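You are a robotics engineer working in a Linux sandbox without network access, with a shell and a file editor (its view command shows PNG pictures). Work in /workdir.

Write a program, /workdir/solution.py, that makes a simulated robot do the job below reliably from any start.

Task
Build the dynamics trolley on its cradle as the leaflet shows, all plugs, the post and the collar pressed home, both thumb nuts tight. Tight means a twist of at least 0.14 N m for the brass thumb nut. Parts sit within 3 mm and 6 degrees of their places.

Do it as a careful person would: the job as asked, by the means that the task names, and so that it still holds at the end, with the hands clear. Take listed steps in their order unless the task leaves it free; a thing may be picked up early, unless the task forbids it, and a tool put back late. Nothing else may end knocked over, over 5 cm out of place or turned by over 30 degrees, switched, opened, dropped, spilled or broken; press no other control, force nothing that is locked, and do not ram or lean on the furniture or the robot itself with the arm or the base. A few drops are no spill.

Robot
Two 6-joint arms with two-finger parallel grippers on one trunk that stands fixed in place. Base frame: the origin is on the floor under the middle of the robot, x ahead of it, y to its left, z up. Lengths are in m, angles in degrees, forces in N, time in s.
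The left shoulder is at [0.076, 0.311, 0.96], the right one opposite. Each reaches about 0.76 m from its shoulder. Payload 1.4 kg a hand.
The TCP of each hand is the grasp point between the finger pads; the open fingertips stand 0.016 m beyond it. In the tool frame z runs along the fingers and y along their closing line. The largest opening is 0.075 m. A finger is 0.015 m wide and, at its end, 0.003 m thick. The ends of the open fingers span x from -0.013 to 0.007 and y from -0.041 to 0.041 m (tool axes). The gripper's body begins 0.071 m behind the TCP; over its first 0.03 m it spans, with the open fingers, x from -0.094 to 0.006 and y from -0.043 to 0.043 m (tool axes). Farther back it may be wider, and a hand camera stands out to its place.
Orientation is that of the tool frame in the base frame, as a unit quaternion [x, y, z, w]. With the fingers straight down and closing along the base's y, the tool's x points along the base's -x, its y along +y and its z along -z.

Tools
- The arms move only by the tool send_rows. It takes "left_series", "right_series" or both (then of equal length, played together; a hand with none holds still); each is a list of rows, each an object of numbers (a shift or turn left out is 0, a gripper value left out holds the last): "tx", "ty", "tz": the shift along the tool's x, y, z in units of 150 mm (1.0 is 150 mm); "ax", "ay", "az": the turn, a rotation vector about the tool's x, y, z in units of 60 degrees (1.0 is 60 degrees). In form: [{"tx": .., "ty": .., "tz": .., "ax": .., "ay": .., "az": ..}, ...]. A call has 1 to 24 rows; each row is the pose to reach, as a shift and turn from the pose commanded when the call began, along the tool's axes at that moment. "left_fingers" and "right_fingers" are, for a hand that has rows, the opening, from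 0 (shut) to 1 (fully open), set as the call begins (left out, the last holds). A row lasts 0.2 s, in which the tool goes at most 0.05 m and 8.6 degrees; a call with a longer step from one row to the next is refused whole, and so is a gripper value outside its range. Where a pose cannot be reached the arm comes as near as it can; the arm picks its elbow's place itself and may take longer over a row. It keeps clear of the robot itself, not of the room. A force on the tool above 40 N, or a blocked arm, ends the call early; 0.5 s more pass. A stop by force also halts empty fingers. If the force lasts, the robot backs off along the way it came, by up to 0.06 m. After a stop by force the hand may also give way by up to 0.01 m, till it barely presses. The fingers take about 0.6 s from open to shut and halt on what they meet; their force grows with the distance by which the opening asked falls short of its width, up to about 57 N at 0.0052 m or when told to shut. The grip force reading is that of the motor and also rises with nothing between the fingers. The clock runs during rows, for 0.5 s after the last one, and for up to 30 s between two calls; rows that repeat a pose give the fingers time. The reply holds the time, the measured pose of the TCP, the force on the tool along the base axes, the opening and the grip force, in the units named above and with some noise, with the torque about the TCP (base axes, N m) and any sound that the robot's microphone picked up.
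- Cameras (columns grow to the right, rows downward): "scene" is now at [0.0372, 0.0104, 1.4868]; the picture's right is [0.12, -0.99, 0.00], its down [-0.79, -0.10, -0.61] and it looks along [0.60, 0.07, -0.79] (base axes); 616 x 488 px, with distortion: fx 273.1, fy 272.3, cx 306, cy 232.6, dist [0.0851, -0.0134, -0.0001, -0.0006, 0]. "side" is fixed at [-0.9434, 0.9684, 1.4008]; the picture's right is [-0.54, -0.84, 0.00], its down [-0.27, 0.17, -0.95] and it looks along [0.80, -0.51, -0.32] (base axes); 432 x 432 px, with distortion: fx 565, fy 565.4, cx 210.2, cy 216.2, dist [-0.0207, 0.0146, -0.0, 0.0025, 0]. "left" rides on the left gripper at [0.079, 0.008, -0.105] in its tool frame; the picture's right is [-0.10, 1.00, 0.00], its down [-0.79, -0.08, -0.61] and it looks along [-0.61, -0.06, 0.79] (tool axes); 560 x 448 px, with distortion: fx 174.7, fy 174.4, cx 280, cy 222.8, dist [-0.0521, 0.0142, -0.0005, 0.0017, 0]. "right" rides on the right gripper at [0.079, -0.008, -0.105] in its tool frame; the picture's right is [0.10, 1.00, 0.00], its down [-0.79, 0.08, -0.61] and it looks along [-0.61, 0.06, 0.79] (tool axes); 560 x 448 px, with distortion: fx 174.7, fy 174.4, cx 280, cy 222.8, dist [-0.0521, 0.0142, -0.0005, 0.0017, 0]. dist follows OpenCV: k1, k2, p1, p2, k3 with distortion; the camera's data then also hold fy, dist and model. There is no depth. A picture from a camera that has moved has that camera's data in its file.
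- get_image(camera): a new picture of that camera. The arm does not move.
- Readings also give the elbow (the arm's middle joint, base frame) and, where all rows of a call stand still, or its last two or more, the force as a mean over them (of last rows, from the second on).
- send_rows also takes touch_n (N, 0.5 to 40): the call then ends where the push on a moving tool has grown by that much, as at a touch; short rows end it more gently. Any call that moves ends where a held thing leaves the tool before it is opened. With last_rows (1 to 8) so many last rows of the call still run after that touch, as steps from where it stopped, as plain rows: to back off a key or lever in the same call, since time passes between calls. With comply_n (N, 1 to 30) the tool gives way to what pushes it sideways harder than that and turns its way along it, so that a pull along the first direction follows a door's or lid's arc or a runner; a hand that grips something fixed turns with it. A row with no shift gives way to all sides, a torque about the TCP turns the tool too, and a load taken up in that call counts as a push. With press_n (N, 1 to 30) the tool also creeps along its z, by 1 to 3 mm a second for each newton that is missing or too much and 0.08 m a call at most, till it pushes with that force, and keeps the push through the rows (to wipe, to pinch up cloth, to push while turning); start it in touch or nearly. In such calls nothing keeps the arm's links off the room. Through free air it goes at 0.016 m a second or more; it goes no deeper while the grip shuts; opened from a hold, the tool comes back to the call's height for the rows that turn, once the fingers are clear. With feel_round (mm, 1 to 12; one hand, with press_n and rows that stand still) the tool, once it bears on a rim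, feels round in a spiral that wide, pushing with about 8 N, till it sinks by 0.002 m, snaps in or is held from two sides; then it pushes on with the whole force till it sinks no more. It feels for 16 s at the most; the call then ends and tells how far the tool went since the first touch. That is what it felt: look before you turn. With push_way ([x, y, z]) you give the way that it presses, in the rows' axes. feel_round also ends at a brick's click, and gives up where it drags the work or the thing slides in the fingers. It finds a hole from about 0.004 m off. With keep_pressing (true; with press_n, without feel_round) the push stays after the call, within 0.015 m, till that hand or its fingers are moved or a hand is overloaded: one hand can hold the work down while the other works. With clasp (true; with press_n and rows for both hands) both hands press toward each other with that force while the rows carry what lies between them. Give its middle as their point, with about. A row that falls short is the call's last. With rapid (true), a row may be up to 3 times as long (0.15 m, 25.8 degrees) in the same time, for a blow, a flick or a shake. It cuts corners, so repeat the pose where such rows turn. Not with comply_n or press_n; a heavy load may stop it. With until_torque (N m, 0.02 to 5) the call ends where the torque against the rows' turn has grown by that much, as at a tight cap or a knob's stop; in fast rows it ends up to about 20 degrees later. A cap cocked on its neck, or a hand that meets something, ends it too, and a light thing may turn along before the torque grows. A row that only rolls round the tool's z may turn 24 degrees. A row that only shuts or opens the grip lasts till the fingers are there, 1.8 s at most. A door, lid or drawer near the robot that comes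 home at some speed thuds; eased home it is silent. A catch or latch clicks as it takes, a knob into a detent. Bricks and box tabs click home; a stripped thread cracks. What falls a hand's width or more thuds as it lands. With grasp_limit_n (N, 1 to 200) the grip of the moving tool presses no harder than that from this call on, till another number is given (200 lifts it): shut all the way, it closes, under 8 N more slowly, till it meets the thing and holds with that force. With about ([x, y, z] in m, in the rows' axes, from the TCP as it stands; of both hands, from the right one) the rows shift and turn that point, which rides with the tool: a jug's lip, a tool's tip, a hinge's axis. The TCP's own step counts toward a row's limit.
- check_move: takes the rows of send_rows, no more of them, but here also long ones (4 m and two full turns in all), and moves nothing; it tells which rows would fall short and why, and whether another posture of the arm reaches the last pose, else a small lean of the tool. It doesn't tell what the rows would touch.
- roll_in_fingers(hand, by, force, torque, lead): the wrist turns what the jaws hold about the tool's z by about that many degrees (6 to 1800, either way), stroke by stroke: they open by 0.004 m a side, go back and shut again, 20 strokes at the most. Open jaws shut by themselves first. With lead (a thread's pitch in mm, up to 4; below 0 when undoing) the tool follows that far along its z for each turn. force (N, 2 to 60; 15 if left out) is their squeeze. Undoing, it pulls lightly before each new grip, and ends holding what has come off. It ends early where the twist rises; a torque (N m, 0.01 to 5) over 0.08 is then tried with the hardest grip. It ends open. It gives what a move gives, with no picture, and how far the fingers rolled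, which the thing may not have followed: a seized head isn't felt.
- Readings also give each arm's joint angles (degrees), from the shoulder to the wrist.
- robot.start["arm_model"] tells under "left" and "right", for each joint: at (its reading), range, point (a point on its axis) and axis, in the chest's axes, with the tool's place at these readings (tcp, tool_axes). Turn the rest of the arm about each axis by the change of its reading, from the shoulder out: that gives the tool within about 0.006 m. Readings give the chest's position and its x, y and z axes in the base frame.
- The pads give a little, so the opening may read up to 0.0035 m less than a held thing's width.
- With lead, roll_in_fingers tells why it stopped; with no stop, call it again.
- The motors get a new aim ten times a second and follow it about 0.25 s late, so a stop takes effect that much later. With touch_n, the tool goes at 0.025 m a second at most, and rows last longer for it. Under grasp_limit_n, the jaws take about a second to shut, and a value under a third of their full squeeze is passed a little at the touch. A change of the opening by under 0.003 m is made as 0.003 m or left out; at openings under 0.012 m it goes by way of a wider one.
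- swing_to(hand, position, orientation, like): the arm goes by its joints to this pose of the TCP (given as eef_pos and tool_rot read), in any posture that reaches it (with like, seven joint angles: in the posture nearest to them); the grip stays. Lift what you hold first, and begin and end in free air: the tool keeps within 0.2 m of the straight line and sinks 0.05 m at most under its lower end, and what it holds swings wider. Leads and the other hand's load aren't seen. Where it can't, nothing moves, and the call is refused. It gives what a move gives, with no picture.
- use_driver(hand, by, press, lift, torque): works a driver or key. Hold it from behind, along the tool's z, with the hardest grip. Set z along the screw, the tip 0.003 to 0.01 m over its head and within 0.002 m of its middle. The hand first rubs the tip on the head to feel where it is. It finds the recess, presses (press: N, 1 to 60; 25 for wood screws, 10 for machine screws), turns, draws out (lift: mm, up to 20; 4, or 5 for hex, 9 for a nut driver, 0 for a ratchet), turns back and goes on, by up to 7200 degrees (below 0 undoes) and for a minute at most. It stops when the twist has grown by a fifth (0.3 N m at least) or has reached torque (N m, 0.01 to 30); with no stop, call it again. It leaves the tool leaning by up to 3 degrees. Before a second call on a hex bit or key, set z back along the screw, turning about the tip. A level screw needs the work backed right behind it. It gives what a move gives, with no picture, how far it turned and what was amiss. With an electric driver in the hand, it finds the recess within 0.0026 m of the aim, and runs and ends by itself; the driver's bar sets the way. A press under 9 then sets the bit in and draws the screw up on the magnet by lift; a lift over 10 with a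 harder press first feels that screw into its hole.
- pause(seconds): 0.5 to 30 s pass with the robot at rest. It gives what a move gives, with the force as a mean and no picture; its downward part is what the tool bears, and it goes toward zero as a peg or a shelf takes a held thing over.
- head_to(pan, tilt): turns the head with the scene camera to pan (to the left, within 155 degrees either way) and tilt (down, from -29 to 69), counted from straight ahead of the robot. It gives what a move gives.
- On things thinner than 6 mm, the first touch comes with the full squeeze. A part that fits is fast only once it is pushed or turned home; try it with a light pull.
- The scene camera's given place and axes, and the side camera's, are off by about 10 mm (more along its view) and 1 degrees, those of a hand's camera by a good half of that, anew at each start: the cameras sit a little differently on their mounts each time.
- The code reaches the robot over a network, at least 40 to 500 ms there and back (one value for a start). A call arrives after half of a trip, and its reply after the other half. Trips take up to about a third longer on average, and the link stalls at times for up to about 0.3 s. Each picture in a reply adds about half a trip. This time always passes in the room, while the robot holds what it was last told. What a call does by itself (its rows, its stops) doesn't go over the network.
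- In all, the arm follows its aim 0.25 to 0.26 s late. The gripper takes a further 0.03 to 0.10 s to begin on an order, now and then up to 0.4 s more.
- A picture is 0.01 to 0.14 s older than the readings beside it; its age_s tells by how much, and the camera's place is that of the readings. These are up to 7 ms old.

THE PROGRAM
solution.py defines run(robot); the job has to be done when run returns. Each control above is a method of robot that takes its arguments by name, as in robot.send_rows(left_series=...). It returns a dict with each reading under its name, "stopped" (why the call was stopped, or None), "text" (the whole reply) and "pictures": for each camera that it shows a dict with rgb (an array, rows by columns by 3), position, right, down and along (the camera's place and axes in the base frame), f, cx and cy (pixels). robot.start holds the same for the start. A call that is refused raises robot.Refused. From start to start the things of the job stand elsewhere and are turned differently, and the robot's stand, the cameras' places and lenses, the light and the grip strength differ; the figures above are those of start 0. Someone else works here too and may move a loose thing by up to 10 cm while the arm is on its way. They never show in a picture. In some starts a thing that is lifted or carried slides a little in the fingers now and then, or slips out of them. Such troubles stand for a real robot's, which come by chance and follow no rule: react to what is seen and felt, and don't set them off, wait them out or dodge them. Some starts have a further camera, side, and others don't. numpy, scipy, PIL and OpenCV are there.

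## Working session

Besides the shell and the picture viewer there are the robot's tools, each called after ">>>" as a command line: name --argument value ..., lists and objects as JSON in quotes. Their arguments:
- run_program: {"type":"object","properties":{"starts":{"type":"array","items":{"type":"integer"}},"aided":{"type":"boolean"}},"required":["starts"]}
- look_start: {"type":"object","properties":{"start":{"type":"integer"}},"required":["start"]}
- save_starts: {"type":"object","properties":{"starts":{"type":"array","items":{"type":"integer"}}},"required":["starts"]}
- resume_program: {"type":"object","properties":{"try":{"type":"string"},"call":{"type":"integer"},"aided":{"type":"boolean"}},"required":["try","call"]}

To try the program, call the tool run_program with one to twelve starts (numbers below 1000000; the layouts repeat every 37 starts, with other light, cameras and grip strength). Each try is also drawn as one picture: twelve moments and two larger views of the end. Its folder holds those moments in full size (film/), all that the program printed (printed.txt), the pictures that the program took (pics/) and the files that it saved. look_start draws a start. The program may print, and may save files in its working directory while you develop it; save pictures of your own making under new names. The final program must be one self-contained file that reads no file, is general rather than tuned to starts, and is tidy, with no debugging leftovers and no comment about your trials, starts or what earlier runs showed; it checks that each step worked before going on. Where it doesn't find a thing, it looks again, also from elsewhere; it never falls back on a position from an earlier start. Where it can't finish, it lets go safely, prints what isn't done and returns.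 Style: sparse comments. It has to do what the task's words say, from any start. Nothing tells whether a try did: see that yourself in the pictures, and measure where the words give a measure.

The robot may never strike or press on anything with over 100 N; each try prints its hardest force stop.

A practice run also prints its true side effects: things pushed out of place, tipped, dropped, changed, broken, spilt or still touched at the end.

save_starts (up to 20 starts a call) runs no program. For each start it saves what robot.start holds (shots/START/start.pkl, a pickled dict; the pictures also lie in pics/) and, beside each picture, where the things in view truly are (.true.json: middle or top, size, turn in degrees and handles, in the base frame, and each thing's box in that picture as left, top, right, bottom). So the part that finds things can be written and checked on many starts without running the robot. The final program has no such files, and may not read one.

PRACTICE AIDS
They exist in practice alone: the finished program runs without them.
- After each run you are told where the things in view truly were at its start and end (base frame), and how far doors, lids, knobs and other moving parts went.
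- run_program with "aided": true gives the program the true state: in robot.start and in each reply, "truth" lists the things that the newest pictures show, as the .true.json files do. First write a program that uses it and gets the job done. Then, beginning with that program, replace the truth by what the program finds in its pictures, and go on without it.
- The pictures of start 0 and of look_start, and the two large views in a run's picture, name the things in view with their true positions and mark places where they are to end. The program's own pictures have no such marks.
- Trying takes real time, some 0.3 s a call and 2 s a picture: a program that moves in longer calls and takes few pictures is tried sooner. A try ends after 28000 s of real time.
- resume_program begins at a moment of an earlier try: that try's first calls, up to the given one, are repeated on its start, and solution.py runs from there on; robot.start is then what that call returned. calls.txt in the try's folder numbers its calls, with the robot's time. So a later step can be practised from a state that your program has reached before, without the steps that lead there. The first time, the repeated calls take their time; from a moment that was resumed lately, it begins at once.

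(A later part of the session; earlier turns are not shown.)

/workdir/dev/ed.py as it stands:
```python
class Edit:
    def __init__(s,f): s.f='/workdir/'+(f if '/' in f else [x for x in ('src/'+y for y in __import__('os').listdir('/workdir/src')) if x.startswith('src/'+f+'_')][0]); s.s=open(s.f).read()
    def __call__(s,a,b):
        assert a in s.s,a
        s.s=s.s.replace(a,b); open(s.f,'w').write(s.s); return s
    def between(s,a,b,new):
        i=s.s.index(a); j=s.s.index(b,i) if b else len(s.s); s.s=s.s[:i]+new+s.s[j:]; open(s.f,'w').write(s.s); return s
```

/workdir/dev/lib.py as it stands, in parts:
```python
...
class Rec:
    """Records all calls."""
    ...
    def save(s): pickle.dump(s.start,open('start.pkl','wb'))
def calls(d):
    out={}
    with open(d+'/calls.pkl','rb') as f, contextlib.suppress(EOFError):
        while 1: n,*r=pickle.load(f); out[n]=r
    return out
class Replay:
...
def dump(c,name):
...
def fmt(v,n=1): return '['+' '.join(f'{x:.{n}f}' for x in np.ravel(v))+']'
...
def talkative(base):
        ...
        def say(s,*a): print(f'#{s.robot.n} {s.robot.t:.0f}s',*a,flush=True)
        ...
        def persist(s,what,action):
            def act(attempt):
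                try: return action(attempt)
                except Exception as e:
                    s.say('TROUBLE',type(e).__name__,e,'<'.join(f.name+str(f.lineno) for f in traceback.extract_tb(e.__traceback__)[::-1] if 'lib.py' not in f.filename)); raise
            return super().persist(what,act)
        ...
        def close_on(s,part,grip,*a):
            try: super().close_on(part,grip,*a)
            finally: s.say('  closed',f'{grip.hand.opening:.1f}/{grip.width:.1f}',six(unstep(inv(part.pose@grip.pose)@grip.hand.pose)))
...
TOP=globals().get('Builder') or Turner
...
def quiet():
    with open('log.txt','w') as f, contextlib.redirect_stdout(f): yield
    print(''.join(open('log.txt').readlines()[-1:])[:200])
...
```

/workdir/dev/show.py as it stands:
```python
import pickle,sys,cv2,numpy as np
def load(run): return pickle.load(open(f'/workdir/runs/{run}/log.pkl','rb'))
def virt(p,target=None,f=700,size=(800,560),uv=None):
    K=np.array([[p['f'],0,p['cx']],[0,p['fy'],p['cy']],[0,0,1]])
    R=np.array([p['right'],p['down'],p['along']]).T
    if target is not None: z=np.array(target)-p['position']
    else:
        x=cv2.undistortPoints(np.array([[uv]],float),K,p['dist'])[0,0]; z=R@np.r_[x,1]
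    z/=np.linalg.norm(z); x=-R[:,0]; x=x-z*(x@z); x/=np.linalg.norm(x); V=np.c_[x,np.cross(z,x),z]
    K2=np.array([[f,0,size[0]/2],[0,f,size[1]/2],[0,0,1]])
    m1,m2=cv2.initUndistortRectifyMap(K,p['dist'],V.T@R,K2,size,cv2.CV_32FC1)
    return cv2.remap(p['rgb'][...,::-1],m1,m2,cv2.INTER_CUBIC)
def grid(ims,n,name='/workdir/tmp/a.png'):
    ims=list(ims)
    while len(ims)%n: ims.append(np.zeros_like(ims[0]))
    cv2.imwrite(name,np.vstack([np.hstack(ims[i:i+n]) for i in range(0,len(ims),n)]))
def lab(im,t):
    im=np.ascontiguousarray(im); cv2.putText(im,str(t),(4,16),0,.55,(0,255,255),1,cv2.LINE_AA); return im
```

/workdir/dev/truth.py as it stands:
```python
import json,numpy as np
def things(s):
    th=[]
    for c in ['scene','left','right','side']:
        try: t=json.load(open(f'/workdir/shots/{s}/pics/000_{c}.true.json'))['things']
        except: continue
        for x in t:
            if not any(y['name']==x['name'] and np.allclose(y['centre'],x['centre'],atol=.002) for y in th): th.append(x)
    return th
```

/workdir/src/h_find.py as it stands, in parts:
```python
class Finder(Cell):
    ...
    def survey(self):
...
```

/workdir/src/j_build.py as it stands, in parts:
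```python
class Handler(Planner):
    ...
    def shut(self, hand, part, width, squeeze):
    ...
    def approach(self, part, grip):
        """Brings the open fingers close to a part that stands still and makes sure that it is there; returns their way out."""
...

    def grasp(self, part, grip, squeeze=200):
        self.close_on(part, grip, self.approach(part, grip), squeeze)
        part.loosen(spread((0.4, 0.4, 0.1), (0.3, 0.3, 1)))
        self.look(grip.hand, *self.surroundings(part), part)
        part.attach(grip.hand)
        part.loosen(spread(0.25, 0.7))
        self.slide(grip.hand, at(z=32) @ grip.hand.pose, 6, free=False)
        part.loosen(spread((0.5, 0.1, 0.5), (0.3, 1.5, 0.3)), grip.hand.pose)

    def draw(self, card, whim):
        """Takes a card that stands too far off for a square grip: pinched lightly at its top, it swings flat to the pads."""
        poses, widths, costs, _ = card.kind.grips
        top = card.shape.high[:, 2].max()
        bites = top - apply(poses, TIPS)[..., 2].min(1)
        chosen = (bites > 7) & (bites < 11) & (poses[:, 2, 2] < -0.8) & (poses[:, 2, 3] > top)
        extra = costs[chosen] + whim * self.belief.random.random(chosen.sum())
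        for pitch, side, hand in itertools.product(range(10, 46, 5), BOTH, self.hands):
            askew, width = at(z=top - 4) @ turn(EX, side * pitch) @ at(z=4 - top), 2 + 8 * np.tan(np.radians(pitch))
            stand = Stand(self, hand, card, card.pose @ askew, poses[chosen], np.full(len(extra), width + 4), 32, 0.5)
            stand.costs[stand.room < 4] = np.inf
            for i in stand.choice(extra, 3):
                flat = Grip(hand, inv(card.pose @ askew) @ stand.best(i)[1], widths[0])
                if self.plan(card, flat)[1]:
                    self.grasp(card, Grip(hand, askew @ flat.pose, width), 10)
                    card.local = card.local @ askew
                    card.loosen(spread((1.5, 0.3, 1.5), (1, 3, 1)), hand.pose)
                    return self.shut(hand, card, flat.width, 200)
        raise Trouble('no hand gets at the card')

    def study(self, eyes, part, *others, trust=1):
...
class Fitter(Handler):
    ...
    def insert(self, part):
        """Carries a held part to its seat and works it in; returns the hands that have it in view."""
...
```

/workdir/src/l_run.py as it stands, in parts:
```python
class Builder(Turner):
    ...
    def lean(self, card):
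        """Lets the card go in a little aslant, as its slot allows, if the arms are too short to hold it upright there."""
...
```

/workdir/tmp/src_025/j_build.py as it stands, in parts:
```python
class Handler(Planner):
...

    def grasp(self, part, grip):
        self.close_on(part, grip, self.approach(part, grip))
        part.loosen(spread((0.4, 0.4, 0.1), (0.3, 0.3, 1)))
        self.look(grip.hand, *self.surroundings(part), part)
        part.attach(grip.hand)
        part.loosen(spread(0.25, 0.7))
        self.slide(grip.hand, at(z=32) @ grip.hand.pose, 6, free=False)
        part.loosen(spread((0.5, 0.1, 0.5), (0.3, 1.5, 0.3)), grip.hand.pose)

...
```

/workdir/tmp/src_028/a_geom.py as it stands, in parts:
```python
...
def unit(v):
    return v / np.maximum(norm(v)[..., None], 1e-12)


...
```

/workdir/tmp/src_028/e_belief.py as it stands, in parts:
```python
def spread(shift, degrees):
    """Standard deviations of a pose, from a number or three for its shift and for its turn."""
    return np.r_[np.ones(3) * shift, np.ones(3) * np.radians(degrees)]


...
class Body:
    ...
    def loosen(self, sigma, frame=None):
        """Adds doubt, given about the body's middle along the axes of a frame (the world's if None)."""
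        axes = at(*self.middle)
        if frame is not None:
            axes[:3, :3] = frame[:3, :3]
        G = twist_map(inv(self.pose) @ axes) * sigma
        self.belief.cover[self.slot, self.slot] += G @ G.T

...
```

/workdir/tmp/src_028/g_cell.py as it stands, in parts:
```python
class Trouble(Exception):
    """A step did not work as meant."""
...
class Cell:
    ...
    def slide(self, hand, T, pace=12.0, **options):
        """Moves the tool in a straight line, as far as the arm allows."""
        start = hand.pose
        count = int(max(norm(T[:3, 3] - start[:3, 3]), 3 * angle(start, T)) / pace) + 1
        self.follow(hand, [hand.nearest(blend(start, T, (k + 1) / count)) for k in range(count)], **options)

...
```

View /workdir/runs/030_start30/film.png

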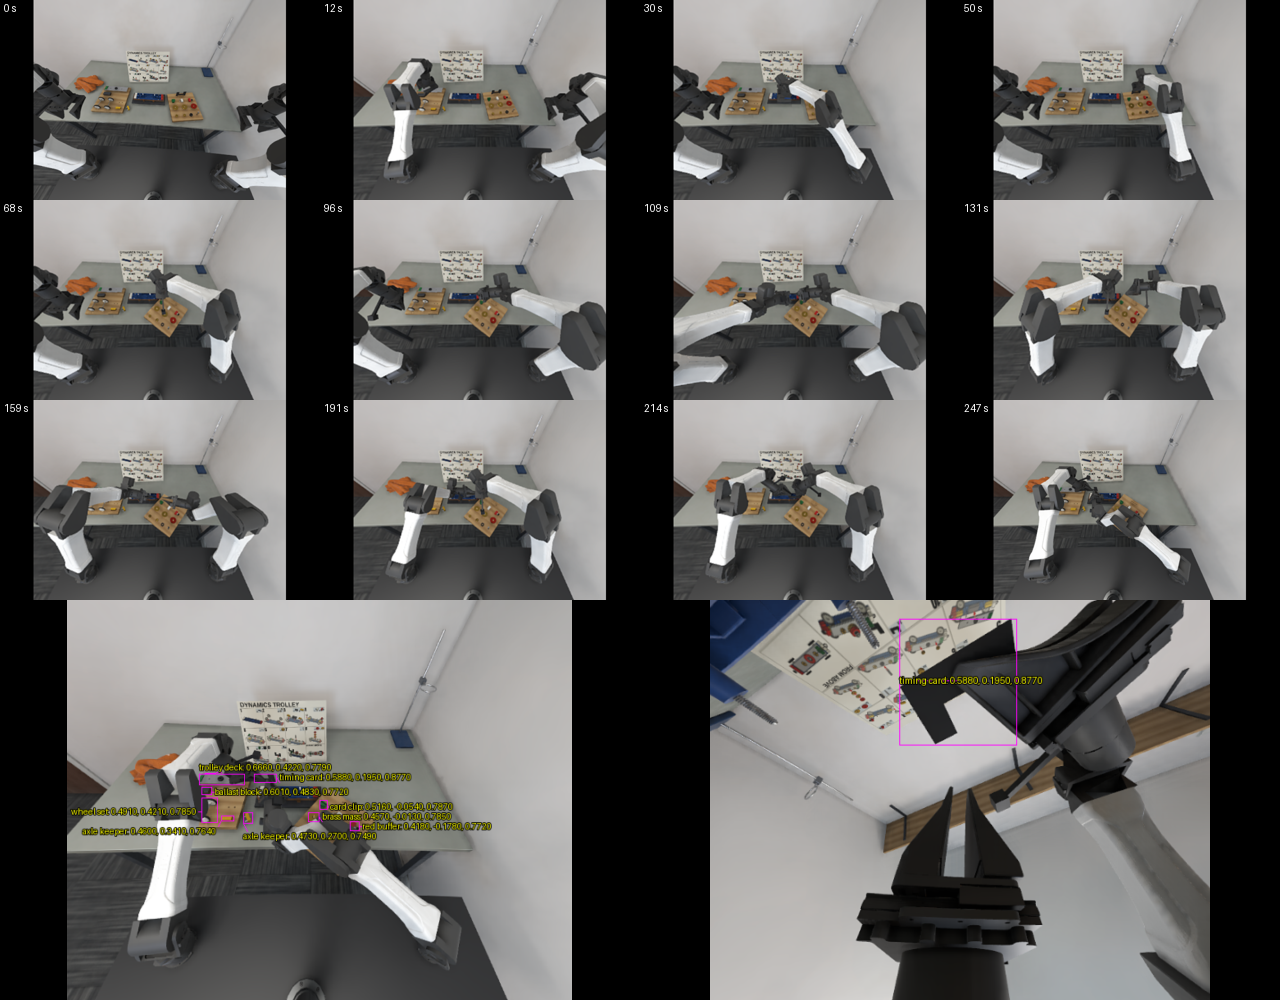

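```bash
cd /workdir; cat > tmp/dr.py <<'EOF'
import sys; sys.path.insert(0,'/workdir/dev')
from lib import *
for s in sys.argv[2:]:
    d=f'/workdir/runs/{sys.argv[1]}_start{s}'; C=calls(d)
    n0=[int(l.split()[0][1:]) for l in open(d+'/log.txt') if 'closed' in l][0]
    print('==',s,[l.strip()[-60:] for l in open(d+'/log.txt') if 'closed' in l][0])
    for n in range(n0-3,n0+7):
        name,k,r=C[n]
        ts={t['name']:t for t in r.get('truth',[])}
        c=ts.get('timing card'); b=ts.get('card clip')
        if 'right_eef_pos' in r:
            R=Rotation.from_quat(r['right_tool_rot']).as_matrix()
            print(n,name[:4],len(k.get('right_series',[])),{a:b_ for a,b_ in k.items() if 'series' not in a},fmt(np.array(r['right_eef_pos'])*1000),'z',fmt(R[:,2],2),fmt(r['right_ft_force']),fmt(r['right_ft_torque'],2),r['right_opening'],r['right_grasp_force'],c and (c['centre'],c['tilt']),b and (b['centre'],b['tilt']),r.get('heard') or '')
        else: print(n,name,c and (c['centre'],c['tilt']),b and (b['centre'],b['tilt']))
EOF
python3 tmp/dr.py 030 30 9 6 2 15 14 29 5
```

```text
== 30 #31 58s   closed 3.5/5.7 [-0.1 1.3 -2.3][-0.9 0.0 -0.2]
28 send 2 {} [639.8 -233.4 815.5] z [0.37 0.07 -0.93] [-4.6 -0.2 0.8] [0.01 0.00 -0.01] 0.023 0.1 ([0.639, -0.195, 0.789], 0) ([0.561, -0.122, 0.773], 0) 
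29 send 2 {} [640.2 -233.3 817.4] z [0.37 0.07 -0.93] [-3.2 -0.2 0.7] [0.05 0.02 -0.03] 0.023 0.2 ([0.639, -0.195, 0.789], 0) ([0.561, -0.122, 0.773], 0) 
30 send 2 {'grasp_limit_n': 10, 'right_fingers': 0.0} [640.4 -233.2 817.8] z [0.37 0.08 -0.93] [-2.4 -1.0 0.5] [0.01 -0.06 -0.02] 0.0102 0.1 ([0.639, -0.195, 0.789], 0) ([0.561, -0.122, 0.773], 0) 
31 send 2 {} [637.9 -233.0 818.2] z [0.36 0.07 -0.93] [-1.5 0.0 -0.7] [0.02 0.11 0.03] 0.0035 12.2 ([0.637, -0.196, 0.789], 5) ([0.561, -0.122, 0.773], 0) 
32 get_image ([0.637, -0.196, 0.789], 5) ([0.561, -0.122, 0.773], 0)
33 send 7 {} [632.7 -232.4 829.3] z [0.33 0.08 -0.94] [2.1 1.4 -6.3] [-0.09 0.01 -0.03] 0.003 9.6 ([0.633, -0.197, 0.794], 9) ([0.559, -0.125, 0.773], 0) 
34 send 2 {'grasp_limit_n': 200, 'right_fingers': 0.0} [631.6 -232.0 828.6] z [0.33 0.08 -0.94] [2.2 -0.4 -0.2] [-0.01 0.35 0.06] 0.0029 53.2 ([0.633, -0.197, 0.795], 9) ([0.559, -0.125, 0.773], 0) 
35 send 24 {} [443.7 -48.1 945.6] z [0.46 -0.01 -0.89] [4.7 1.7 0.0] [0.04 -0.03 0.06] 0.001 52.9 ([0.484, -0.042, 0.92], 14) ([0.516, -0.054, 0.787], 5) 
36 send 1 {} [442.0 -49.1 945.1] z [0.45 -0.02 -0.89] [3.2 1.7 0.3] [0.05 0.00 0.05] 0.001 52.8 ([0.482, -0.043, 0.919], 14) ([0.516, -0.054, 0.787], 5) 
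37 send 0 {'left_fingers': 0.17333333333333334} [441.9 -49.1 945.2] z [0.45 -0.02 -0.89] [3.5 1.6 -0.2] [0.01 -0.01 0.07] 0.001 53.4 ([0.482, -0.043, 0.919], 14) ([0.516, -0.054, 0.787], 5) 
== 9 #32 69s   closed 3.1/4.1 [0.2 4.1 -0.6][-1.0 -0.6 -0.0]
29 send 2 {} [651.5 -268.3 835.7] z [0.34 0.06 -0.94] [1.0 -0.1 0.3] [-0.03 0.01 -0.02] 0.0216 0.0 ([0.648, -0.294, 0.789], 0) ([0.573, -0.218, 0.773], 0) 
30 send 2 {} [651.8 -267.2 834.4] z [0.34 0.06 -0.94] [-2.0 0.7 0.0] [0.02 -0.02 -0.01] 0.0216 0.1 ([0.648, -0.294, 0.789], 0) ([0.573, -0.218, 0.773], 0) 
31 send 2 {'grasp_limit_n': 10, 'right_fingers': 0.0} [651.9 -267.0 834.6] z [0.34 0.06 -0.94] [-1.3 -0.1 -0.2] [-0.01 -0.03 0.00] 0.0088 0.1 ([0.648, -0.294, 0.789], 0) ([0.573, -0.218, 0.773], 0) 
32 send 2 {} [647.5 -267.7 833.8] z [0.33 0.06 -0.94] [-4.4 0.1 0.8] [-0.07 0.03 -0.04] 0.0031 6.8 ([0.646, -0.295, 0.789], 5) ([0.573, -0.218, 0.773], 0) 
33 get_image ([0.646, -0.295, 0.789], 5) ([0.573, -0.218, 0.773], 0)
34 send 10 {} [645.7 -271.2 849.0] z [0.30 0.06 -0.95] [-4.7 -1.2 -3.0] [0.13 0.03 0.02] 0.0022 11.9 ([0.643, -0.295, 0.797], 12) ([0.569, -0.216, 0.773], 0) 
35 send 2 {'grasp_limit_n': 200, 'right_fingers': 0.0} [645.5 -271.7 848.8] z [0.30 0.06 -0.95] [6.9 1.6 2.2] [-0.09 0.45 0.05] 0.0018 56.3 ([0.643, -0.295, 0.797], 12) ([0.569, -0.216, 0.773], 0) 
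36 send 24 {} [447.5 -37.3 959.3] z [0.56 0.06 -0.83] [4.2 3.3 1.3] [-0.01 0.06 0.06] 0.0011 55.9 ([0.448, -0.05, 0.896], 43) ([0.538, -0.192, 0.773], 0) 
37 send 1 {} [447.7 -37.0 959.1] z [0.56 0.06 -0.83] [4.7 3.8 1.4] [-0.01 0.07 0.05] 0.0011 55.9 ([0.448, -0.049, 0.896], 43) ([0.538, -0.192, 0.773], 0) 
38 send 0 {'left_fingers': 0.17333333333333334} [447.5 -37.0 959.1] z [0.56 0.06 -0.83] [4.1 3.1 1.7] [-0.03 0.05 0.08] 0.0011 55.9 ([0.448, -0.049, 0.896], 43) ([0.538, -0.192, 0.773], 0) 
== 6 #31 56s   closed 2.3/3.4 [-1.1 -3.1 1.8][-0.2 -0.1 0.1]
28 send 2 {} [602.9 -232.0 821.9] z [0.17 0.14 -0.97] [3.9 -0.4 -1.7] [0.00 0.01 -0.02] 0.02 0.1 ([0.608, -0.265, 0.789], 0) ([0.543, -0.18, 0.773], 0) 
29 send 2 {} [604.5 -232.1 820.0] z [0.18 0.14 -0.97] [2.2 -1.0 -1.8] [-0.02 0.05 -0.01] 0.02 0.1 ([0.608, -0.265, 0.789], 0) ([0.543, -0.18, 0.773], 0) 
30 send 2 {'grasp_limit_n': 10, 'right_fingers': 0.0} [604.4 -232.5 819.5] z [0.18 0.14 -0.97] [3.5 -0.5 0.2] [0.00 0.03 0.00] 0.0067 0.0 ([0.608, -0.265, 0.79], 1) ([0.543, -0.18, 0.773], 0) 
31 send 2 {} [602.3 -232.7 818.9] z [0.17 0.14 -0.97] [-2.7 -0.7 0.7] [0.02 0.13 0.07] 0.0023 14.2 ([0.606, -0.265, 0.789], 5) ([0.543, -0.18, 0.773], 0) 
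32 get_image ([0.606, -0.265, 0.789], 5) ([0.543, -0.18, 0.773], 0)
33 send 7 {} [599.1 -239.9 832.3] z [0.15 0.12 -0.98] [-0.5 -1.6 -7.1] [0.12 0.01 0.06] 0.002 9.4 ([0.603, -0.27, 0.796], 11) ([0.541, -0.181, 0.773], 0) 
34 send 2 {'grasp_limit_n': 200, 'right_fingers': 0.0} [597.7 -240.9 831.2] z [0.15 0.11 -0.98] [6.9 0.4 2.6] [-0.15 0.59 0.09] 0.0014 58.2 ([0.602, -0.27, 0.796], 11) ([0.54, -0.181, 0.773], 0) 
35 send 20 {} [391.9 -38.1 951.3] z [0.28 -0.02 -0.96] [3.6 4.9 2.1] [0.04 0.02 -0.02] 0.0009 58.2 ([0.427, -0.04, 0.926], 14) ([0.501, -0.153, 0.773], 0) 
36 send 0 {'left_fingers': 0.17333333333333334} [391.8 -38.2 951.3] z [0.28 -0.02 -0.96] [5.3 3.3 1.0] [0.09 0.03 -0.02] 0.0009 58.1 ([0.427, -0.04, 0.926], 14) ([0.501, -0.153, 0.773], 0) 
37 send 0 {} [391.1 -38.0 951.3] z [0.28 -0.02 -0.96] [2.8 3.6 0.7] [0.06 0.01 -0.01] 0.0009 58.1 ([0.426, -0.04, 0.926], 14) ([0.501, -0.153, 0.773], 0) 
== 2 #28 60s   closed 1.9/4.1 [0.8 -5.8 -3.2][1.5 0.2 -0.2]
25 send 2 {} [624.7 -296.5 847.4] z [0.27 0.02 -0.96] [2.0 0.7 1.3] [0.01 -0.06 0.01] 0.0211 0.0 ([0.628, -0.262, 0.789], 0) ([0.569, -0.173, 0.773], 0) 
26 send 5 {} [626.1 -295.9 828.8] z [0.28 0.03 -0.96] [-0.5 -0.3 1.5] [-0.08 0.06 -0.02] 0.0211 0.2 ([0.628, -0.262, 0.789], 0) ([0.569, -0.173, 0.773], 0) 
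27 send 2 {'grasp_limit_n': 10, 'right_fingers': 0.0} [626.5 -295.0 829.9] z [0.28 0.02 -0.96] [-0.2 -0.1 0.7] [0.02 -0.02 -0.01] 0.0081 0.2 ([0.629, -0.262, 0.79], 2) ([0.569, -0.173, 0.773], 0) 
28 send 2 {} [619.4 -294.5 830.0] z [0.25 0.03 -0.97] [-1.3 -0.6 0.6] [-0.02 0.13 -0.05] 0.0019 13.8 ([0.626, -0.261, 0.79], 7) ([0.569, -0.173, 0.773], 0) 
29 get_image ([0.626, -0.261, 0.79], 7) ([0.569, -0.173, 0.773], 0)
30 send 7 {} [622.3 -295.5 868.6] z [0.26 0.03 -0.97] [-1.6 0.7 -2.3] [-0.01 -0.03 -0.02] 0.0015 11.7 ([0.631, -0.262, 0.827], 13) ([0.569, -0.173, 0.773], 0) 
31 send 2 {'grasp_limit_n': 200, 'right_fingers': 0.0} [622.0 -295.0 868.1] z [0.26 0.03 -0.97] [-3.9 0.9 -1.5] [0.00 0.00 -0.03] 0.0009 50.7 ([0.631, -0.262, 0.827], 14) ([0.569, -0.173, 0.773], 0) 
32 send 20 {} [442.0 -40.1 951.6] z [0.49 0.04 -0.87] [5.1 3.4 1.3] [-0.03 0.07 0.00] 0.0009 51.0 ([0.435, -0.042, 0.902], 32) ([0.569, -0.173, 0.773], 0) 
33 send 0 {'left_fingers': 0.17333333333333334} [442.3 -39.9 951.6] z [0.49 0.04 -0.87] [4.8 3.1 1.4] [0.02 0.08 0.00] 0.0009 51.0 ([0.436, -0.042, 0.902], 32) ([0.569, -0.173, 0.773], 0) 
34 send 0 {} [441.9 -39.7 951.7] z [0.49 0.04 -0.87] [4.5 3.0 0.3] [0.06 0.05 0.02] 0.0009 51.0 ([0.435, -0.042, 0.902], 32) ([0.569, -0.173, 0.773], 0) 
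== 15 #29 62s   closed 2.0/4.1 [1.8 3.2 -2.5][-0.8 -0.1 0.2]
26 send 5 {} [670.4 -330.0 843.8] z [0.37 -0.02 -0.93] [-6.2 -0.6 0.4] [0.01 0.01 0.04] 0.0213 0.0 ([0.652, -0.372, 0.789], 0) ([0.587, -0.286, 0.773], 0) 
27 send 2 {} [669.6 -329.4 843.2] z [0.37 -0.02 -0.93] [-3.0 0.2 0.1] [-0.04 0.00 0.04] 0.0213 0.0 ([0.652, -0.372, 0.789], 0) ([0.587, -0.286, 0.773], 0) 
28 send 2 {'grasp_limit_n': 10, 'right_fingers': 0.0} [669.8 -330.7 844.1] z [0.37 -0.02 -0.93] [-3.5 0.4 -1.2] [-0.04 -0.04 -0.02] 0.009 0.0 ([0.652, -0.372, 0.789], 0) ([0.587, -0.286, 0.773], 0) 
29 send 2 {} [665.7 -331.0 843.8] z [0.36 -0.02 -0.93] [-0.2 0.6 1.7] [0.01 0.20 0.06] 0.002 13.8 ([0.649, -0.372, 0.791], 8) ([0.587, -0.286, 0.773], 0) 
30 get_image ([0.649, -0.372, 0.791], 8) ([0.587, -0.286, 0.773], 0)
31 send 7 {} [667.0 -332.4 886.9] z [0.38 -0.02 -0.93] [6.0 0.2 -0.1] [0.01 -0.06 -0.02] 0.0016 11.5 ([0.652, -0.371, 0.827], 16) ([0.585, -0.285, 0.773], 0) 
32 send 2 {'grasp_limit_n': 200, 'right_fingers': 0.0} [664.3 -333.3 883.2] z [0.37 -0.02 -0.93] [-2.8 0.4 -1.5] [-0.01 -0.01 0.02] 0.001 52.9 ([0.649, -0.371, 0.825], 16) ([0.585, -0.285, 0.773], 0) 
33 send 24 {} [445.4 -30.6 958.7] z [0.37 0.05 -0.93] [5.5 3.8 1.9] [0.02 0.04 0.02] 0.001 52.1 ([0.428, -0.046, 0.9], 22) ([0.585, -0.285, 0.773], 0) 
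34 send 1 {} [444.8 -30.3 959.3] z [0.37 0.05 -0.93] [5.8 3.4 1.2] [-0.02 0.08 0.06] 0.001 52.4 ([0.428, -0.046, 0.901], 22) ([0.585, -0.285, 0.773], 0) 
35 send 0 {'left_fingers': 0.17333333333333334} [444.7 -30.2 959.3] z [0.37 0.05 -0.93] [5.5 3.8 1.6] [-0.03 0.05 0.05] 0.001 52.6 ([0.428, -0.046, 0.901], 22) ([0.585, -0.285, 0.773], 0) 
== 14 #31 70s   closed 5.7/6.6 [-0.6 -0.9 -1.2][-0.1 -0.0 -0.1]
28 send 2 {} [675.6 -220.7 823.6] z [0.46 0.25 -0.85] [-5.5 -1.6 0.1] [0.00 -0.03 -0.01] 0.0231 0.0 ([0.682, -0.252, 0.789], 0) ([0.606, -0.177, 0.773], 0) 
29 send 2 {} [675.3 -221.2 823.4] z [0.46 0.25 -0.85] [-0.4 0.7 -0.6] [0.02 -0.02 -0.02] 0.0231 0.1 ([0.682, -0.252, 0.789], 0) ([0.606, -0.177, 0.773], 0) 
30 send 2 {'grasp_limit_n': 10, 'right_fingers': 0.0} [675.4 -221.4 823.4] z [0.46 0.25 -0.85] [3.0 -0.8 1.5] [0.04 0.04 0.03] 0.0102 0.1 ([0.684, -0.252, 0.79], 3) ([0.606, -0.177, 0.773], 0) 
31 send 2 {} [675.2 -221.4 823.4] z [0.46 0.25 -0.85] [1.9 -0.7 0.5] [-0.02 0.05 -0.02] 0.0057 6.9 ([0.683, -0.252, 0.79], 2) ([0.606, -0.177, 0.773], 0) 
32 get_image ([0.683, -0.252, 0.79], 2) ([0.606, -0.177, 0.773], 0)
33 send 7 {} [666.6 -225.8 835.3] z [0.41 0.24 -0.88] [-0.6 -1.3 -5.1] [0.11 0.03 -0.08] 0.0033 9.8 ([0.677, -0.253, 0.794], 9) ([0.602, -0.176, 0.773], 0) 
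34 send 2 {'grasp_limit_n': 200, 'right_fingers': 0.0} [665.6 -226.8 834.0] z [0.41 0.24 -0.88] [-1.1 -0.3 -0.6] [-0.02 0.33 -0.13] 0.003 58.1 ([0.676, -0.253, 0.795], 9) ([0.602, -0.175, 0.773], 0) 
35 send 24 {} [441.3 -39.1 1010.8] z [0.49 0.02 -0.87] [4.5 3.6 2.5] [0.03 -0.04 0.08] 0.0009 57.9 ([0.431, -0.038, 0.962], 30) ([0.565, -0.141, 0.773], 0) 
36 send 7 {} [440.3 -39.3 949.8] z [0.49 0.01 -0.87] [4.4 2.3 1.4] [0.00 0.04 0.04] 0.0009 57.6 ([0.43, -0.038, 0.901], 30) ([0.565, -0.141, 0.773], 0) 
37 send 0 {'left_fingers': 0.17333333333333334} [440.3 -39.3 949.9] z [0.49 0.01 -0.87] [4.2 3.7 1.8] [-0.04 0.07 0.04] 0.0009 57.7 ([0.431, -0.038, 0.901], 30) ([0.565, -0.141, 0.773], 0) 
== 29 #31 64s   closed 21.6/4.1 [0.2 -4.4 -3.2][0.6 0.1 0.1]
28 send 2 {} [623.8 -319.5 819.7] z [0.26 0.03 -0.96] [-7.3 -0.7 0.5] [-0.06 0.01 0.05] 0.0216 0.1 ([0.63, -0.351, 0.789], 0) ([0.56, -0.271, 0.773], 0) 
29 send 2 {} [624.3 -319.5 822.2] z [0.27 0.03 -0.96] [-6.4 -0.2 -1.2] [0.00 -0.05 0.04] 0.0216 0.1 ([0.63, -0.351, 0.789], 0) ([0.56, -0.271, 0.773], 0) 
30 send 2 {} [626.3 -319.4 827.7] z [0.27 0.03 -0.96] [-2.8 -0.1 -0.5] [0.00 -0.05 0.03] 0.0216 0.1 ([0.63, -0.351, 0.789], 0) ([0.56, -0.271, 0.773], 0) 
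31 send 2 {} [627.6 -319.2 827.7] z [0.28 0.03 -0.96] [-5.2 -0.1 -0.9] [-0.02 -0.01 0.00] 0.0216 0.0 ([0.63, -0.351, 0.789], 0) ([0.56, -0.271, 0.773], 0) 
32 send 0 {} [628.3 -319.2 828.6] z [0.28 0.03 -0.96] [-5.4 -0.4 -1.6] [-0.02 -0.02 -0.04] 0.0216 0.0 ([0.63, -0.351, 0.789], 0) ([0.56, -0.271, 0.773], 0) 
33 send 2 {} [630.2 -320.1 832.4] z [0.29 0.03 -0.96] [-2.6 -0.6 -0.1] [-0.01 0.00 -0.02] 0.0216 0.0 ([0.63, -0.351, 0.789], 0) ([0.56, -0.271, 0.773], 0) 
34 send 2 {'right_fingers': 0.42133333333333334} [632.4 -320.3 836.6] z [0.29 0.03 -0.96] [-5.5 0.6 -0.8] [0.00 0.00 0.00] 0.0317 0.1 ([0.63, -0.351, 0.789], 0) ([0.56, -0.271, 0.773], 0) 
35 send 6 {} [625.2 -321.2 873.6] z [0.29 0.03 -0.96] [0.5 -0.6 -2.0] [-0.01 -0.02 0.01] 0.0317 0.1 ([0.63, -0.351, 0.789], 0) ([0.56, -0.271, 0.773], 0) 
36 send 6 {} [601.3 -325.7 872.3] z [0.26 -0.00 -0.96] [8.8 -0.3 1.5] [0.04 -0.01 0.06] 0.0317 0.0 ([0.63, -0.351, 0.789], 0) ([0.56, -0.271, 0.773], 0) 
37 get_image ([0.63, -0.351, 0.789], 0) ([0.56, -0.271, 0.773], 0)
== 5 #31 57s   closed 2.1/3.4 [2.6 2.6 2.2][-1.0 -0.0 -0.0]
28 send 2 {} [615.7 -368.5 830.1] z [0.22 -0.17 -0.96] [-0.2 -1.3 -1.0] [0.02 -0.01 -0.03] 0.0207 0.0 ([0.618, -0.404, 0.789], 0) ([0.551, -0.32, 0.773], 0) 
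29 send 2 {} [614.9 -368.8 826.2] z [0.22 -0.17 -0.96] [4.3 -0.1 0.4] [0.00 0.04 0.04] 0.0207 0.1 ([0.618, -0.404, 0.789], 0) ([0.551, -0.32, 0.773], 0) 
30 send 2 {'grasp_limit_n': 10, 'right_fingers': 0.0} [614.5 -370.5 825.1] z [0.22 -0.17 -0.96] [3.6 -0.2 0.4] [0.01 0.03 -0.02] 0.0057 0.0 ([0.617, -0.404, 0.789], 0) ([0.551, -0.32, 0.773], 0) 
31 send 2 {} [612.0 -371.2 824.6] z [0.21 -0.17 -0.96] [4.9 -0.1 1.6] [0.01 0.22 -0.01] 0.0021 12.9 ([0.616, -0.404, 0.789], 5) ([0.551, -0.32, 0.773], 0) 
32 get_image ([0.616, -0.404, 0.789], 5) ([0.551, -0.32, 0.773], 0)
33 send 7 {} [609.0 -371.3 849.0] z [0.19 -0.16 -0.97] [-0.9 -0.1 -2.3] [0.02 -0.05 0.02] 0.0018 9.7 ([0.612, -0.402, 0.802], 15) ([0.546, -0.315, 0.773], 0) 
34 send 2 {'grasp_limit_n': 200, 'right_fingers': 0.0} [609.7 -372.8 856.1] z [0.20 -0.17 -0.97] [-1.3 0.2 -0.6] [0.00 0.03 0.02] 0.0009 57.3 ([0.614, -0.402, 0.811], 16) ([0.546, -0.315, 0.773], 0) 
35 send 24 {} [390.1 -36.5 952.4] z [0.30 0.03 -0.95] [3.2 2.4 -0.1] [-0.01 0.03 0.04] 0.0009 56.9 ([0.381, -0.047, 0.898], 38) ([0.546, -0.315, 0.773], 0) 
36 send 2 {} [389.3 -34.7 952.5] z [0.30 0.03 -0.95] [2.9 1.6 0.4] [0.04 0.07 0.07] 0.0009 57.3 ([0.38, -0.045, 0.898], 38) ([0.546, -0.315, 0.773], 0) 
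37 send 0 {'left_fingers': 0.17333333333333334} [389.2 -34.6 952.6] z [0.30 0.03 -0.95] [2.9 1.3 -0.3] [0.05 0.06 0.03] 0.0009 57.1 ([0.38, -0.045, 0.898], 38) ([0.546, -0.315, 0.773], 0) 
```

```bash
cd /workdir; cat > tmp/lf.py <<'EOF'
import sys; sys.path.insert(0,'/workdir/dev')
from lib import *
import re
for d in sorted(glob.glob(f'/workdir/runs/{sys.argv[1]}_start*')):
    if not os.path.exists(d+'/calls.pkl'): continue
    try: C=calls(d)
    except Exception as e: print(d,e); continue
    out=[]; cur=''
    L=open(d+'/log.txt').readlines()
    for i,l in enumerate(L):
        if 'PLAN' in l: cur=l.split()[3]
        if '  closed' in l:
            n=int(l.split()[0][1:])
            if n+2 in C and C[n+1][0]=='get_image' and C[n+2][0]=='send_rows':
                h='left' if 'left_series' in C[n+2][1] else 'right'
                out.append(f"{cur[:4]}{(C[n+2][2][h+'_eef_pos'][2]-C[n][2][h+'_eef_pos'][2])*1000:.0f}/{C[n][2][h+'_joint angles'][3]:.0f}")
    print(d[-7:],' '.join(out))
EOF
python3 tmp/lf.py 028; python3 tmp/lf.py 030; grep -h "EXAMINE\|TROUBLE\|OVER\|locate" runs/030_start{2,14,30}/log.txt | cut -c1-150; ls runs/028_start42
```

```text
start14 card12/54
start15 card43/32
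_start2 card39/52
start29 card27/37
start30 card11/56
_start5 card24/48
_start6 card13/50
_start9 card15/42
#39 78s EXAMINE moved [1.4 -6.6 -0.3][-1.9 -1.3 0.7] T[-2.7 -0.4 -0.2]/32 tilt 32 0.75
#46 105s   locate rl 0.80 moved [0.1 0.1 0.1][-0.0 0.2 -0.1] T[-0.4 -0.5 1.1]/58 
#49 109s   locate rl 0.73 moved [0.2 0.0 -0.1][0.5 -0.4 0.1] T[4.8 -1.9 -2.7]/57 
#64 128s   locate lr 0.33 moved [1.0 0.0 -0.5][-0.1 -0.9 -0.3] T[3.0 -1.0 -1.9]/59 
#72 142s EXAMINE moved [6.8 -0.5 -4.4][-0.9 -6.3 0.4] T[-1.1 -0.2 0.4]/28 tilt 28 0.69
#79 166s   locate lr 0.63 moved [0.1 -0.1 -0.0][-0.3 -0.0 -0.0] T[-2.5 -0.5 1.3]/72 
#82 170s   locate lr 0.66 moved [0.0 -0.1 0.0][-0.1 -0.0 -0.1] T[-2.3 -0.9 0.3]/72 
#95 184s   locate rl 0.78 moved [-0.2 1.6 -0.2][0.3 0.2 0.2] T[-2.2 -0.4 0.7]/72 
#101 198s   locate rl 0.85 moved [1.3 0.0 -0.4][-0.1 0.1 -0.1] T[-2.7 1.1 0.4]/1 
#104 200s   locate rl 0.87 moved [-0.3 0.1 0.1][0.3 0.0 -0.1] T[-3.4 0.9 0.4]/1 
#104 200s OVER [2.8 1.2 22.4]1 T[-1.0 1.9 22.7]/1 F[1 0 1]
#42 90s EXAMINE moved [-9.7 0.6 -6.3][1.0 9.5 0.3] T[-3.6 -0.3 -0.6]/30 tilt 30 0.78
#48 113s   locate rl 0.79 moved [0.1 0.2 0.1][0.2 -0.1 0.1] T[-3.9 -1.7 0.6]/19 
#51 117s   locate rl 0.87 moved [-0.0 0.0 0.1][-0.1 0.1 0.1] T[-3.7 -2.1 1.4]/19 
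#62 131s   locate lr 0.72 moved [0.0 -0.0 -0.2][0.0 -0.1 0.2] T[-4.3 -2.1 1.0]/19 
#62 131s TROUBLE Trouble cannot be set in insert16<bring55<<lambda>24
#76 159s EXAMINE moved [-1.9 0.1 -0.5][0.6 -0.4 0.2] T[-2.1 -0.5 0.7]/40 tilt 40 0.78
#81 178s   locate lr 0.79 moved [0.1 -0.0 0.0][-0.2 -0.2 0.0] T[-1.7 -2.5 0.2]/40 
#84 181s   locate lr 0.81 moved [-0.1 -0.0 0.0][-0.1 0.2 -0.0] T[-1.6 -2.5 0.0]/40 
#96 197s   locate rl 0.83 moved [0.2 -0.0 -0.0][0.1 -0.0 -0.1] T[-2.5 -2.4 -1.0]/40 
#102 216s   locate rl 0.87 moved [-0.4 -0.2 -0.7][-0.4 0.5 0.1] T[-1.8 -2.9 1.1]/1 
#105 220s   locate rl 0.87 moved [0.1 -0.0 -0.1][-0.0 -0.1 -0.0] T[-1.6 -2.4 1.4]/1 
#105 220s OVER [2.3 2.3 25.0]1 T[0.2 -0.1 26.4]/1 F[8 4 -2]
#43 77s EXAMINE moved [12.8 -3.8 -10.9][-2.3 -17.5 -2.2] T[-3.9 -0.9 -1.0]/14 tilt 13 0.83
#50 103s   locate rl 0.72 moved [0.1 -0.1 -0.3][0.2 -0.0 0.3] T[2.5 -4.8 -1.5]/56 
#53 106s   locate rl 0.73 moved [0.3 -0.1 -0.3][-0.0 -0.2 0.2] T[2.2 -5.7 -1.1]/56 
#64 117s   locate lr 0.71 moved [0.5 -0.3 -1.2][-0.7 -2.1 0.2] T[2.2 -6.3 -0.5]/56 
#73 135s EXAMINE moved [5.5 -0.3 4.4][-0.3 3.0 -0.7] T[-0.6 -3.0 0.2]/60 tilt 60 0.77
#79 159s   locate lr 0.67 moved [-0.1 0.1 -0.3][0.2 0.4 0.1] T[0.2 -0.4 0.2]/47 
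#82 161s   locate lr 0.78 moved [0.1 -0.1 -0.1][0.4 -0.3 0.1] T[0.3 -0.4 0.8]/47 
#93 173s   locate rl 0.77 moved [-0.7 0.2 0.6][-0.1 0.9 -0.5] T[-0.1 -2.4 0.1]/46 
#102 191s EXAMINE moved [-2.0 -0.0 0.6][-0.1 1.0 -0.1] T[-1.3 -1.9 -0.1]/29 tilt 28 0.84
#109 214s   locate rl 0.76 moved [1.2 -0.0 -0.0][0.0 0.0 0.1] T[-1.2 -3.5 0.1]/18 
#112 217s   locate rl 0.78 moved [0.7 0.2 0.1][0.1 0.1 -0.1] T[-0.5 -2.9 0.4]/18 
#121 226s   locate lr 0.78 moved [-0.3 -0.3 0.6][-1.0 1.5 0.7] T[-1.5 -1.8 -0.9]/18 
#128 244s   locate lr 0.81 moved [0.4 -0.0 0.3][-0.2 -0.4 0.3] T[-1.7 -3.4 -0.9]/4 
#131 246s   locate lr 0.84 moved [-0.1 -0.1 0.1][-0.3 -0.0 -0.0] T[-1.6 -3.2 -1.1]/4 
#131 246s OVER [1.6 5.4 18.7]1 T[-0.0 2.2 17.6]/4 F[8 0 -0]
calls.txt
film
film.png
log.pkl
log.txt
ov
pics
printed.txt
s1025.pkl
s1099.pkl
s1149.pkl
s1250.pkl
s1286.pkl
s141.pkl
s1562.pkl
s17.pkl
s1808.pkl
s1896.pkl
s2021.pkl
s2062.pkl
s2103.pkl
s2231.pkl
s2563.pkl
s2670.pkl
s576.pkl
s98.pkl
slim.pkl
solution.py
```

```bash
cd /workdir; cat > tmp/e31.py <<'EOF'
from ed import Edit
j=Edit('j')
j('''                    self.grasp(card, Grip(hand, askew @ flat.pose, width), 10)
                    card.local = card.local @ askew
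                    card.loosen(spread((1.5, 0.3, 1.5), (1, 3, 1)), hand.pose)
                    return self.shut(hand, card, flat.width, 200)
        raise Trouble('no hand gets at the card')
''','''                    self.ease_out(card, Grip(hand, askew @ flat.pose, width))
                    card.local = card.local @ askew
                    card.loosen(spread((1.5, 0.3, 1.5), (1, 3, 1)), hand.pose)
                    return self.shut(hand, card, flat.width, 200)
        raise Trouble('no hand gets at the card')

    SQ, LEAD = 4, 0

    def ease_out(self, card, grip):
        """Lifts the card out of its rack, in which it binds if it is pinched hard or leans."""
        hand = grip.hand
        self.close_on(card, grip, self.approach(card, grip), self.SQ)
        tool = card.pose @ grip.pose
        outward = unit(tool[:3, 1] * (1, 1, 0)) * np.sign(tool[0, 1])
        card.put(hand, inv(grip.pose), spread(1, 1))
        for rise in (8, 16, 24, 32, 45, 60):
            self.slide(hand, at(*rise * EZ + self.LEAD * outward) @ tool, 4, free=False)
''')
j("def grasp(self, part, grip, squeeze=200):\n        self.close_on(part, grip, self.approach(part, grip), squeeze)","def grasp(self, part, grip):\n        self.close_on(part, grip, self.approach(part, grip))")
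EOF
PYTHONPATH=dev python3 tmp/e31.py
cat > solution.py <<'EOF'
import sys; sys.path.insert(0,'/workdir/dev')
from lib import *
Dev=talkative(TOP)
def run(robot):
    r=Rec(robot); c=Dev(r); s=int(os.getcwd().split('start')[-1])
    c.SQ,c.LEAD={0:(4,0),1:(2,0),2:(4,4)}[s//37]
    with quiet():
        try:
            c.persist('survey',lambda a:c.survey()); c.say('surveyed')
            card=c.current=[p for p in c.parts if p.name=='card'][0]
            card.carrier,card.place,card.travel=c.chassis,at(-90,0,65+11+15.4),16.4
            c.lean(card)
            c.persist('card',lambda a:c.draw(card,.5*a)); c.say('DONE')
        except Exception: traceback.print_exc(file=sys.stdout); dump(c,f'x{r.n}.pkl')
    r.save()
EOF
cat > tmp/dr.py <<'EOF'
import sys; sys.path.insert(0,'/workdir/dev')
from lib import *
for d in sorted(glob.glob(f'/workdir/runs/{sys.argv[1]}_start*'),key=lambda d:int(d.split('start')[1])):
    C=calls(d); cl=[l for l in open(d+'/log.txt') if 'closed' in l]
    n0=[n for n in C if C[n][1].get('grasp_limit_n',200)<200]
    print('==',d[-8:],[l.strip()[-50:] for l in cl],[l.strip()[:90] for l in open(d+'/log.txt') if 'TROUBLE' in l])
    if not n0: continue
    n0=n0[0]; r0=C[n0-1][2]; t0={t['name']:t for t in r0['truth']}
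    print('  joints',r0['right_joint angles'],'pitch',fmt(Rotation.from_quat(r0['right_tool_rot']).as_matrix()[:,2],2))
    for n in range(n0,min(n0+int(sys.argv[2]),max(C)+1)):
        name,k,r=C[n]
        ts={t['name']:t for t in r.get('truth',[])}
        dd=lambda nm:fmt((np.array(ts[nm]['centre'])-t0[nm]['centre'])*1000,0)+f"/{ts[nm]['tilt']}" if nm in ts and nm in t0 else '?'
        if 'right_eef_pos' in r:
            print('  ',n,k.get('grasp_limit_n',''),fmt((np.array(r['right_eef_pos'])-r0['right_eef_pos'])*1000),fmt(r['right_ft_force'],0),f"{r['right_opening']*1000:.1f}",r['right_grasp_force'],'card',dd('timing card'),'board',dd('card clip'),r.get('heard') or '')
EOF
```

```text
(no output)
```

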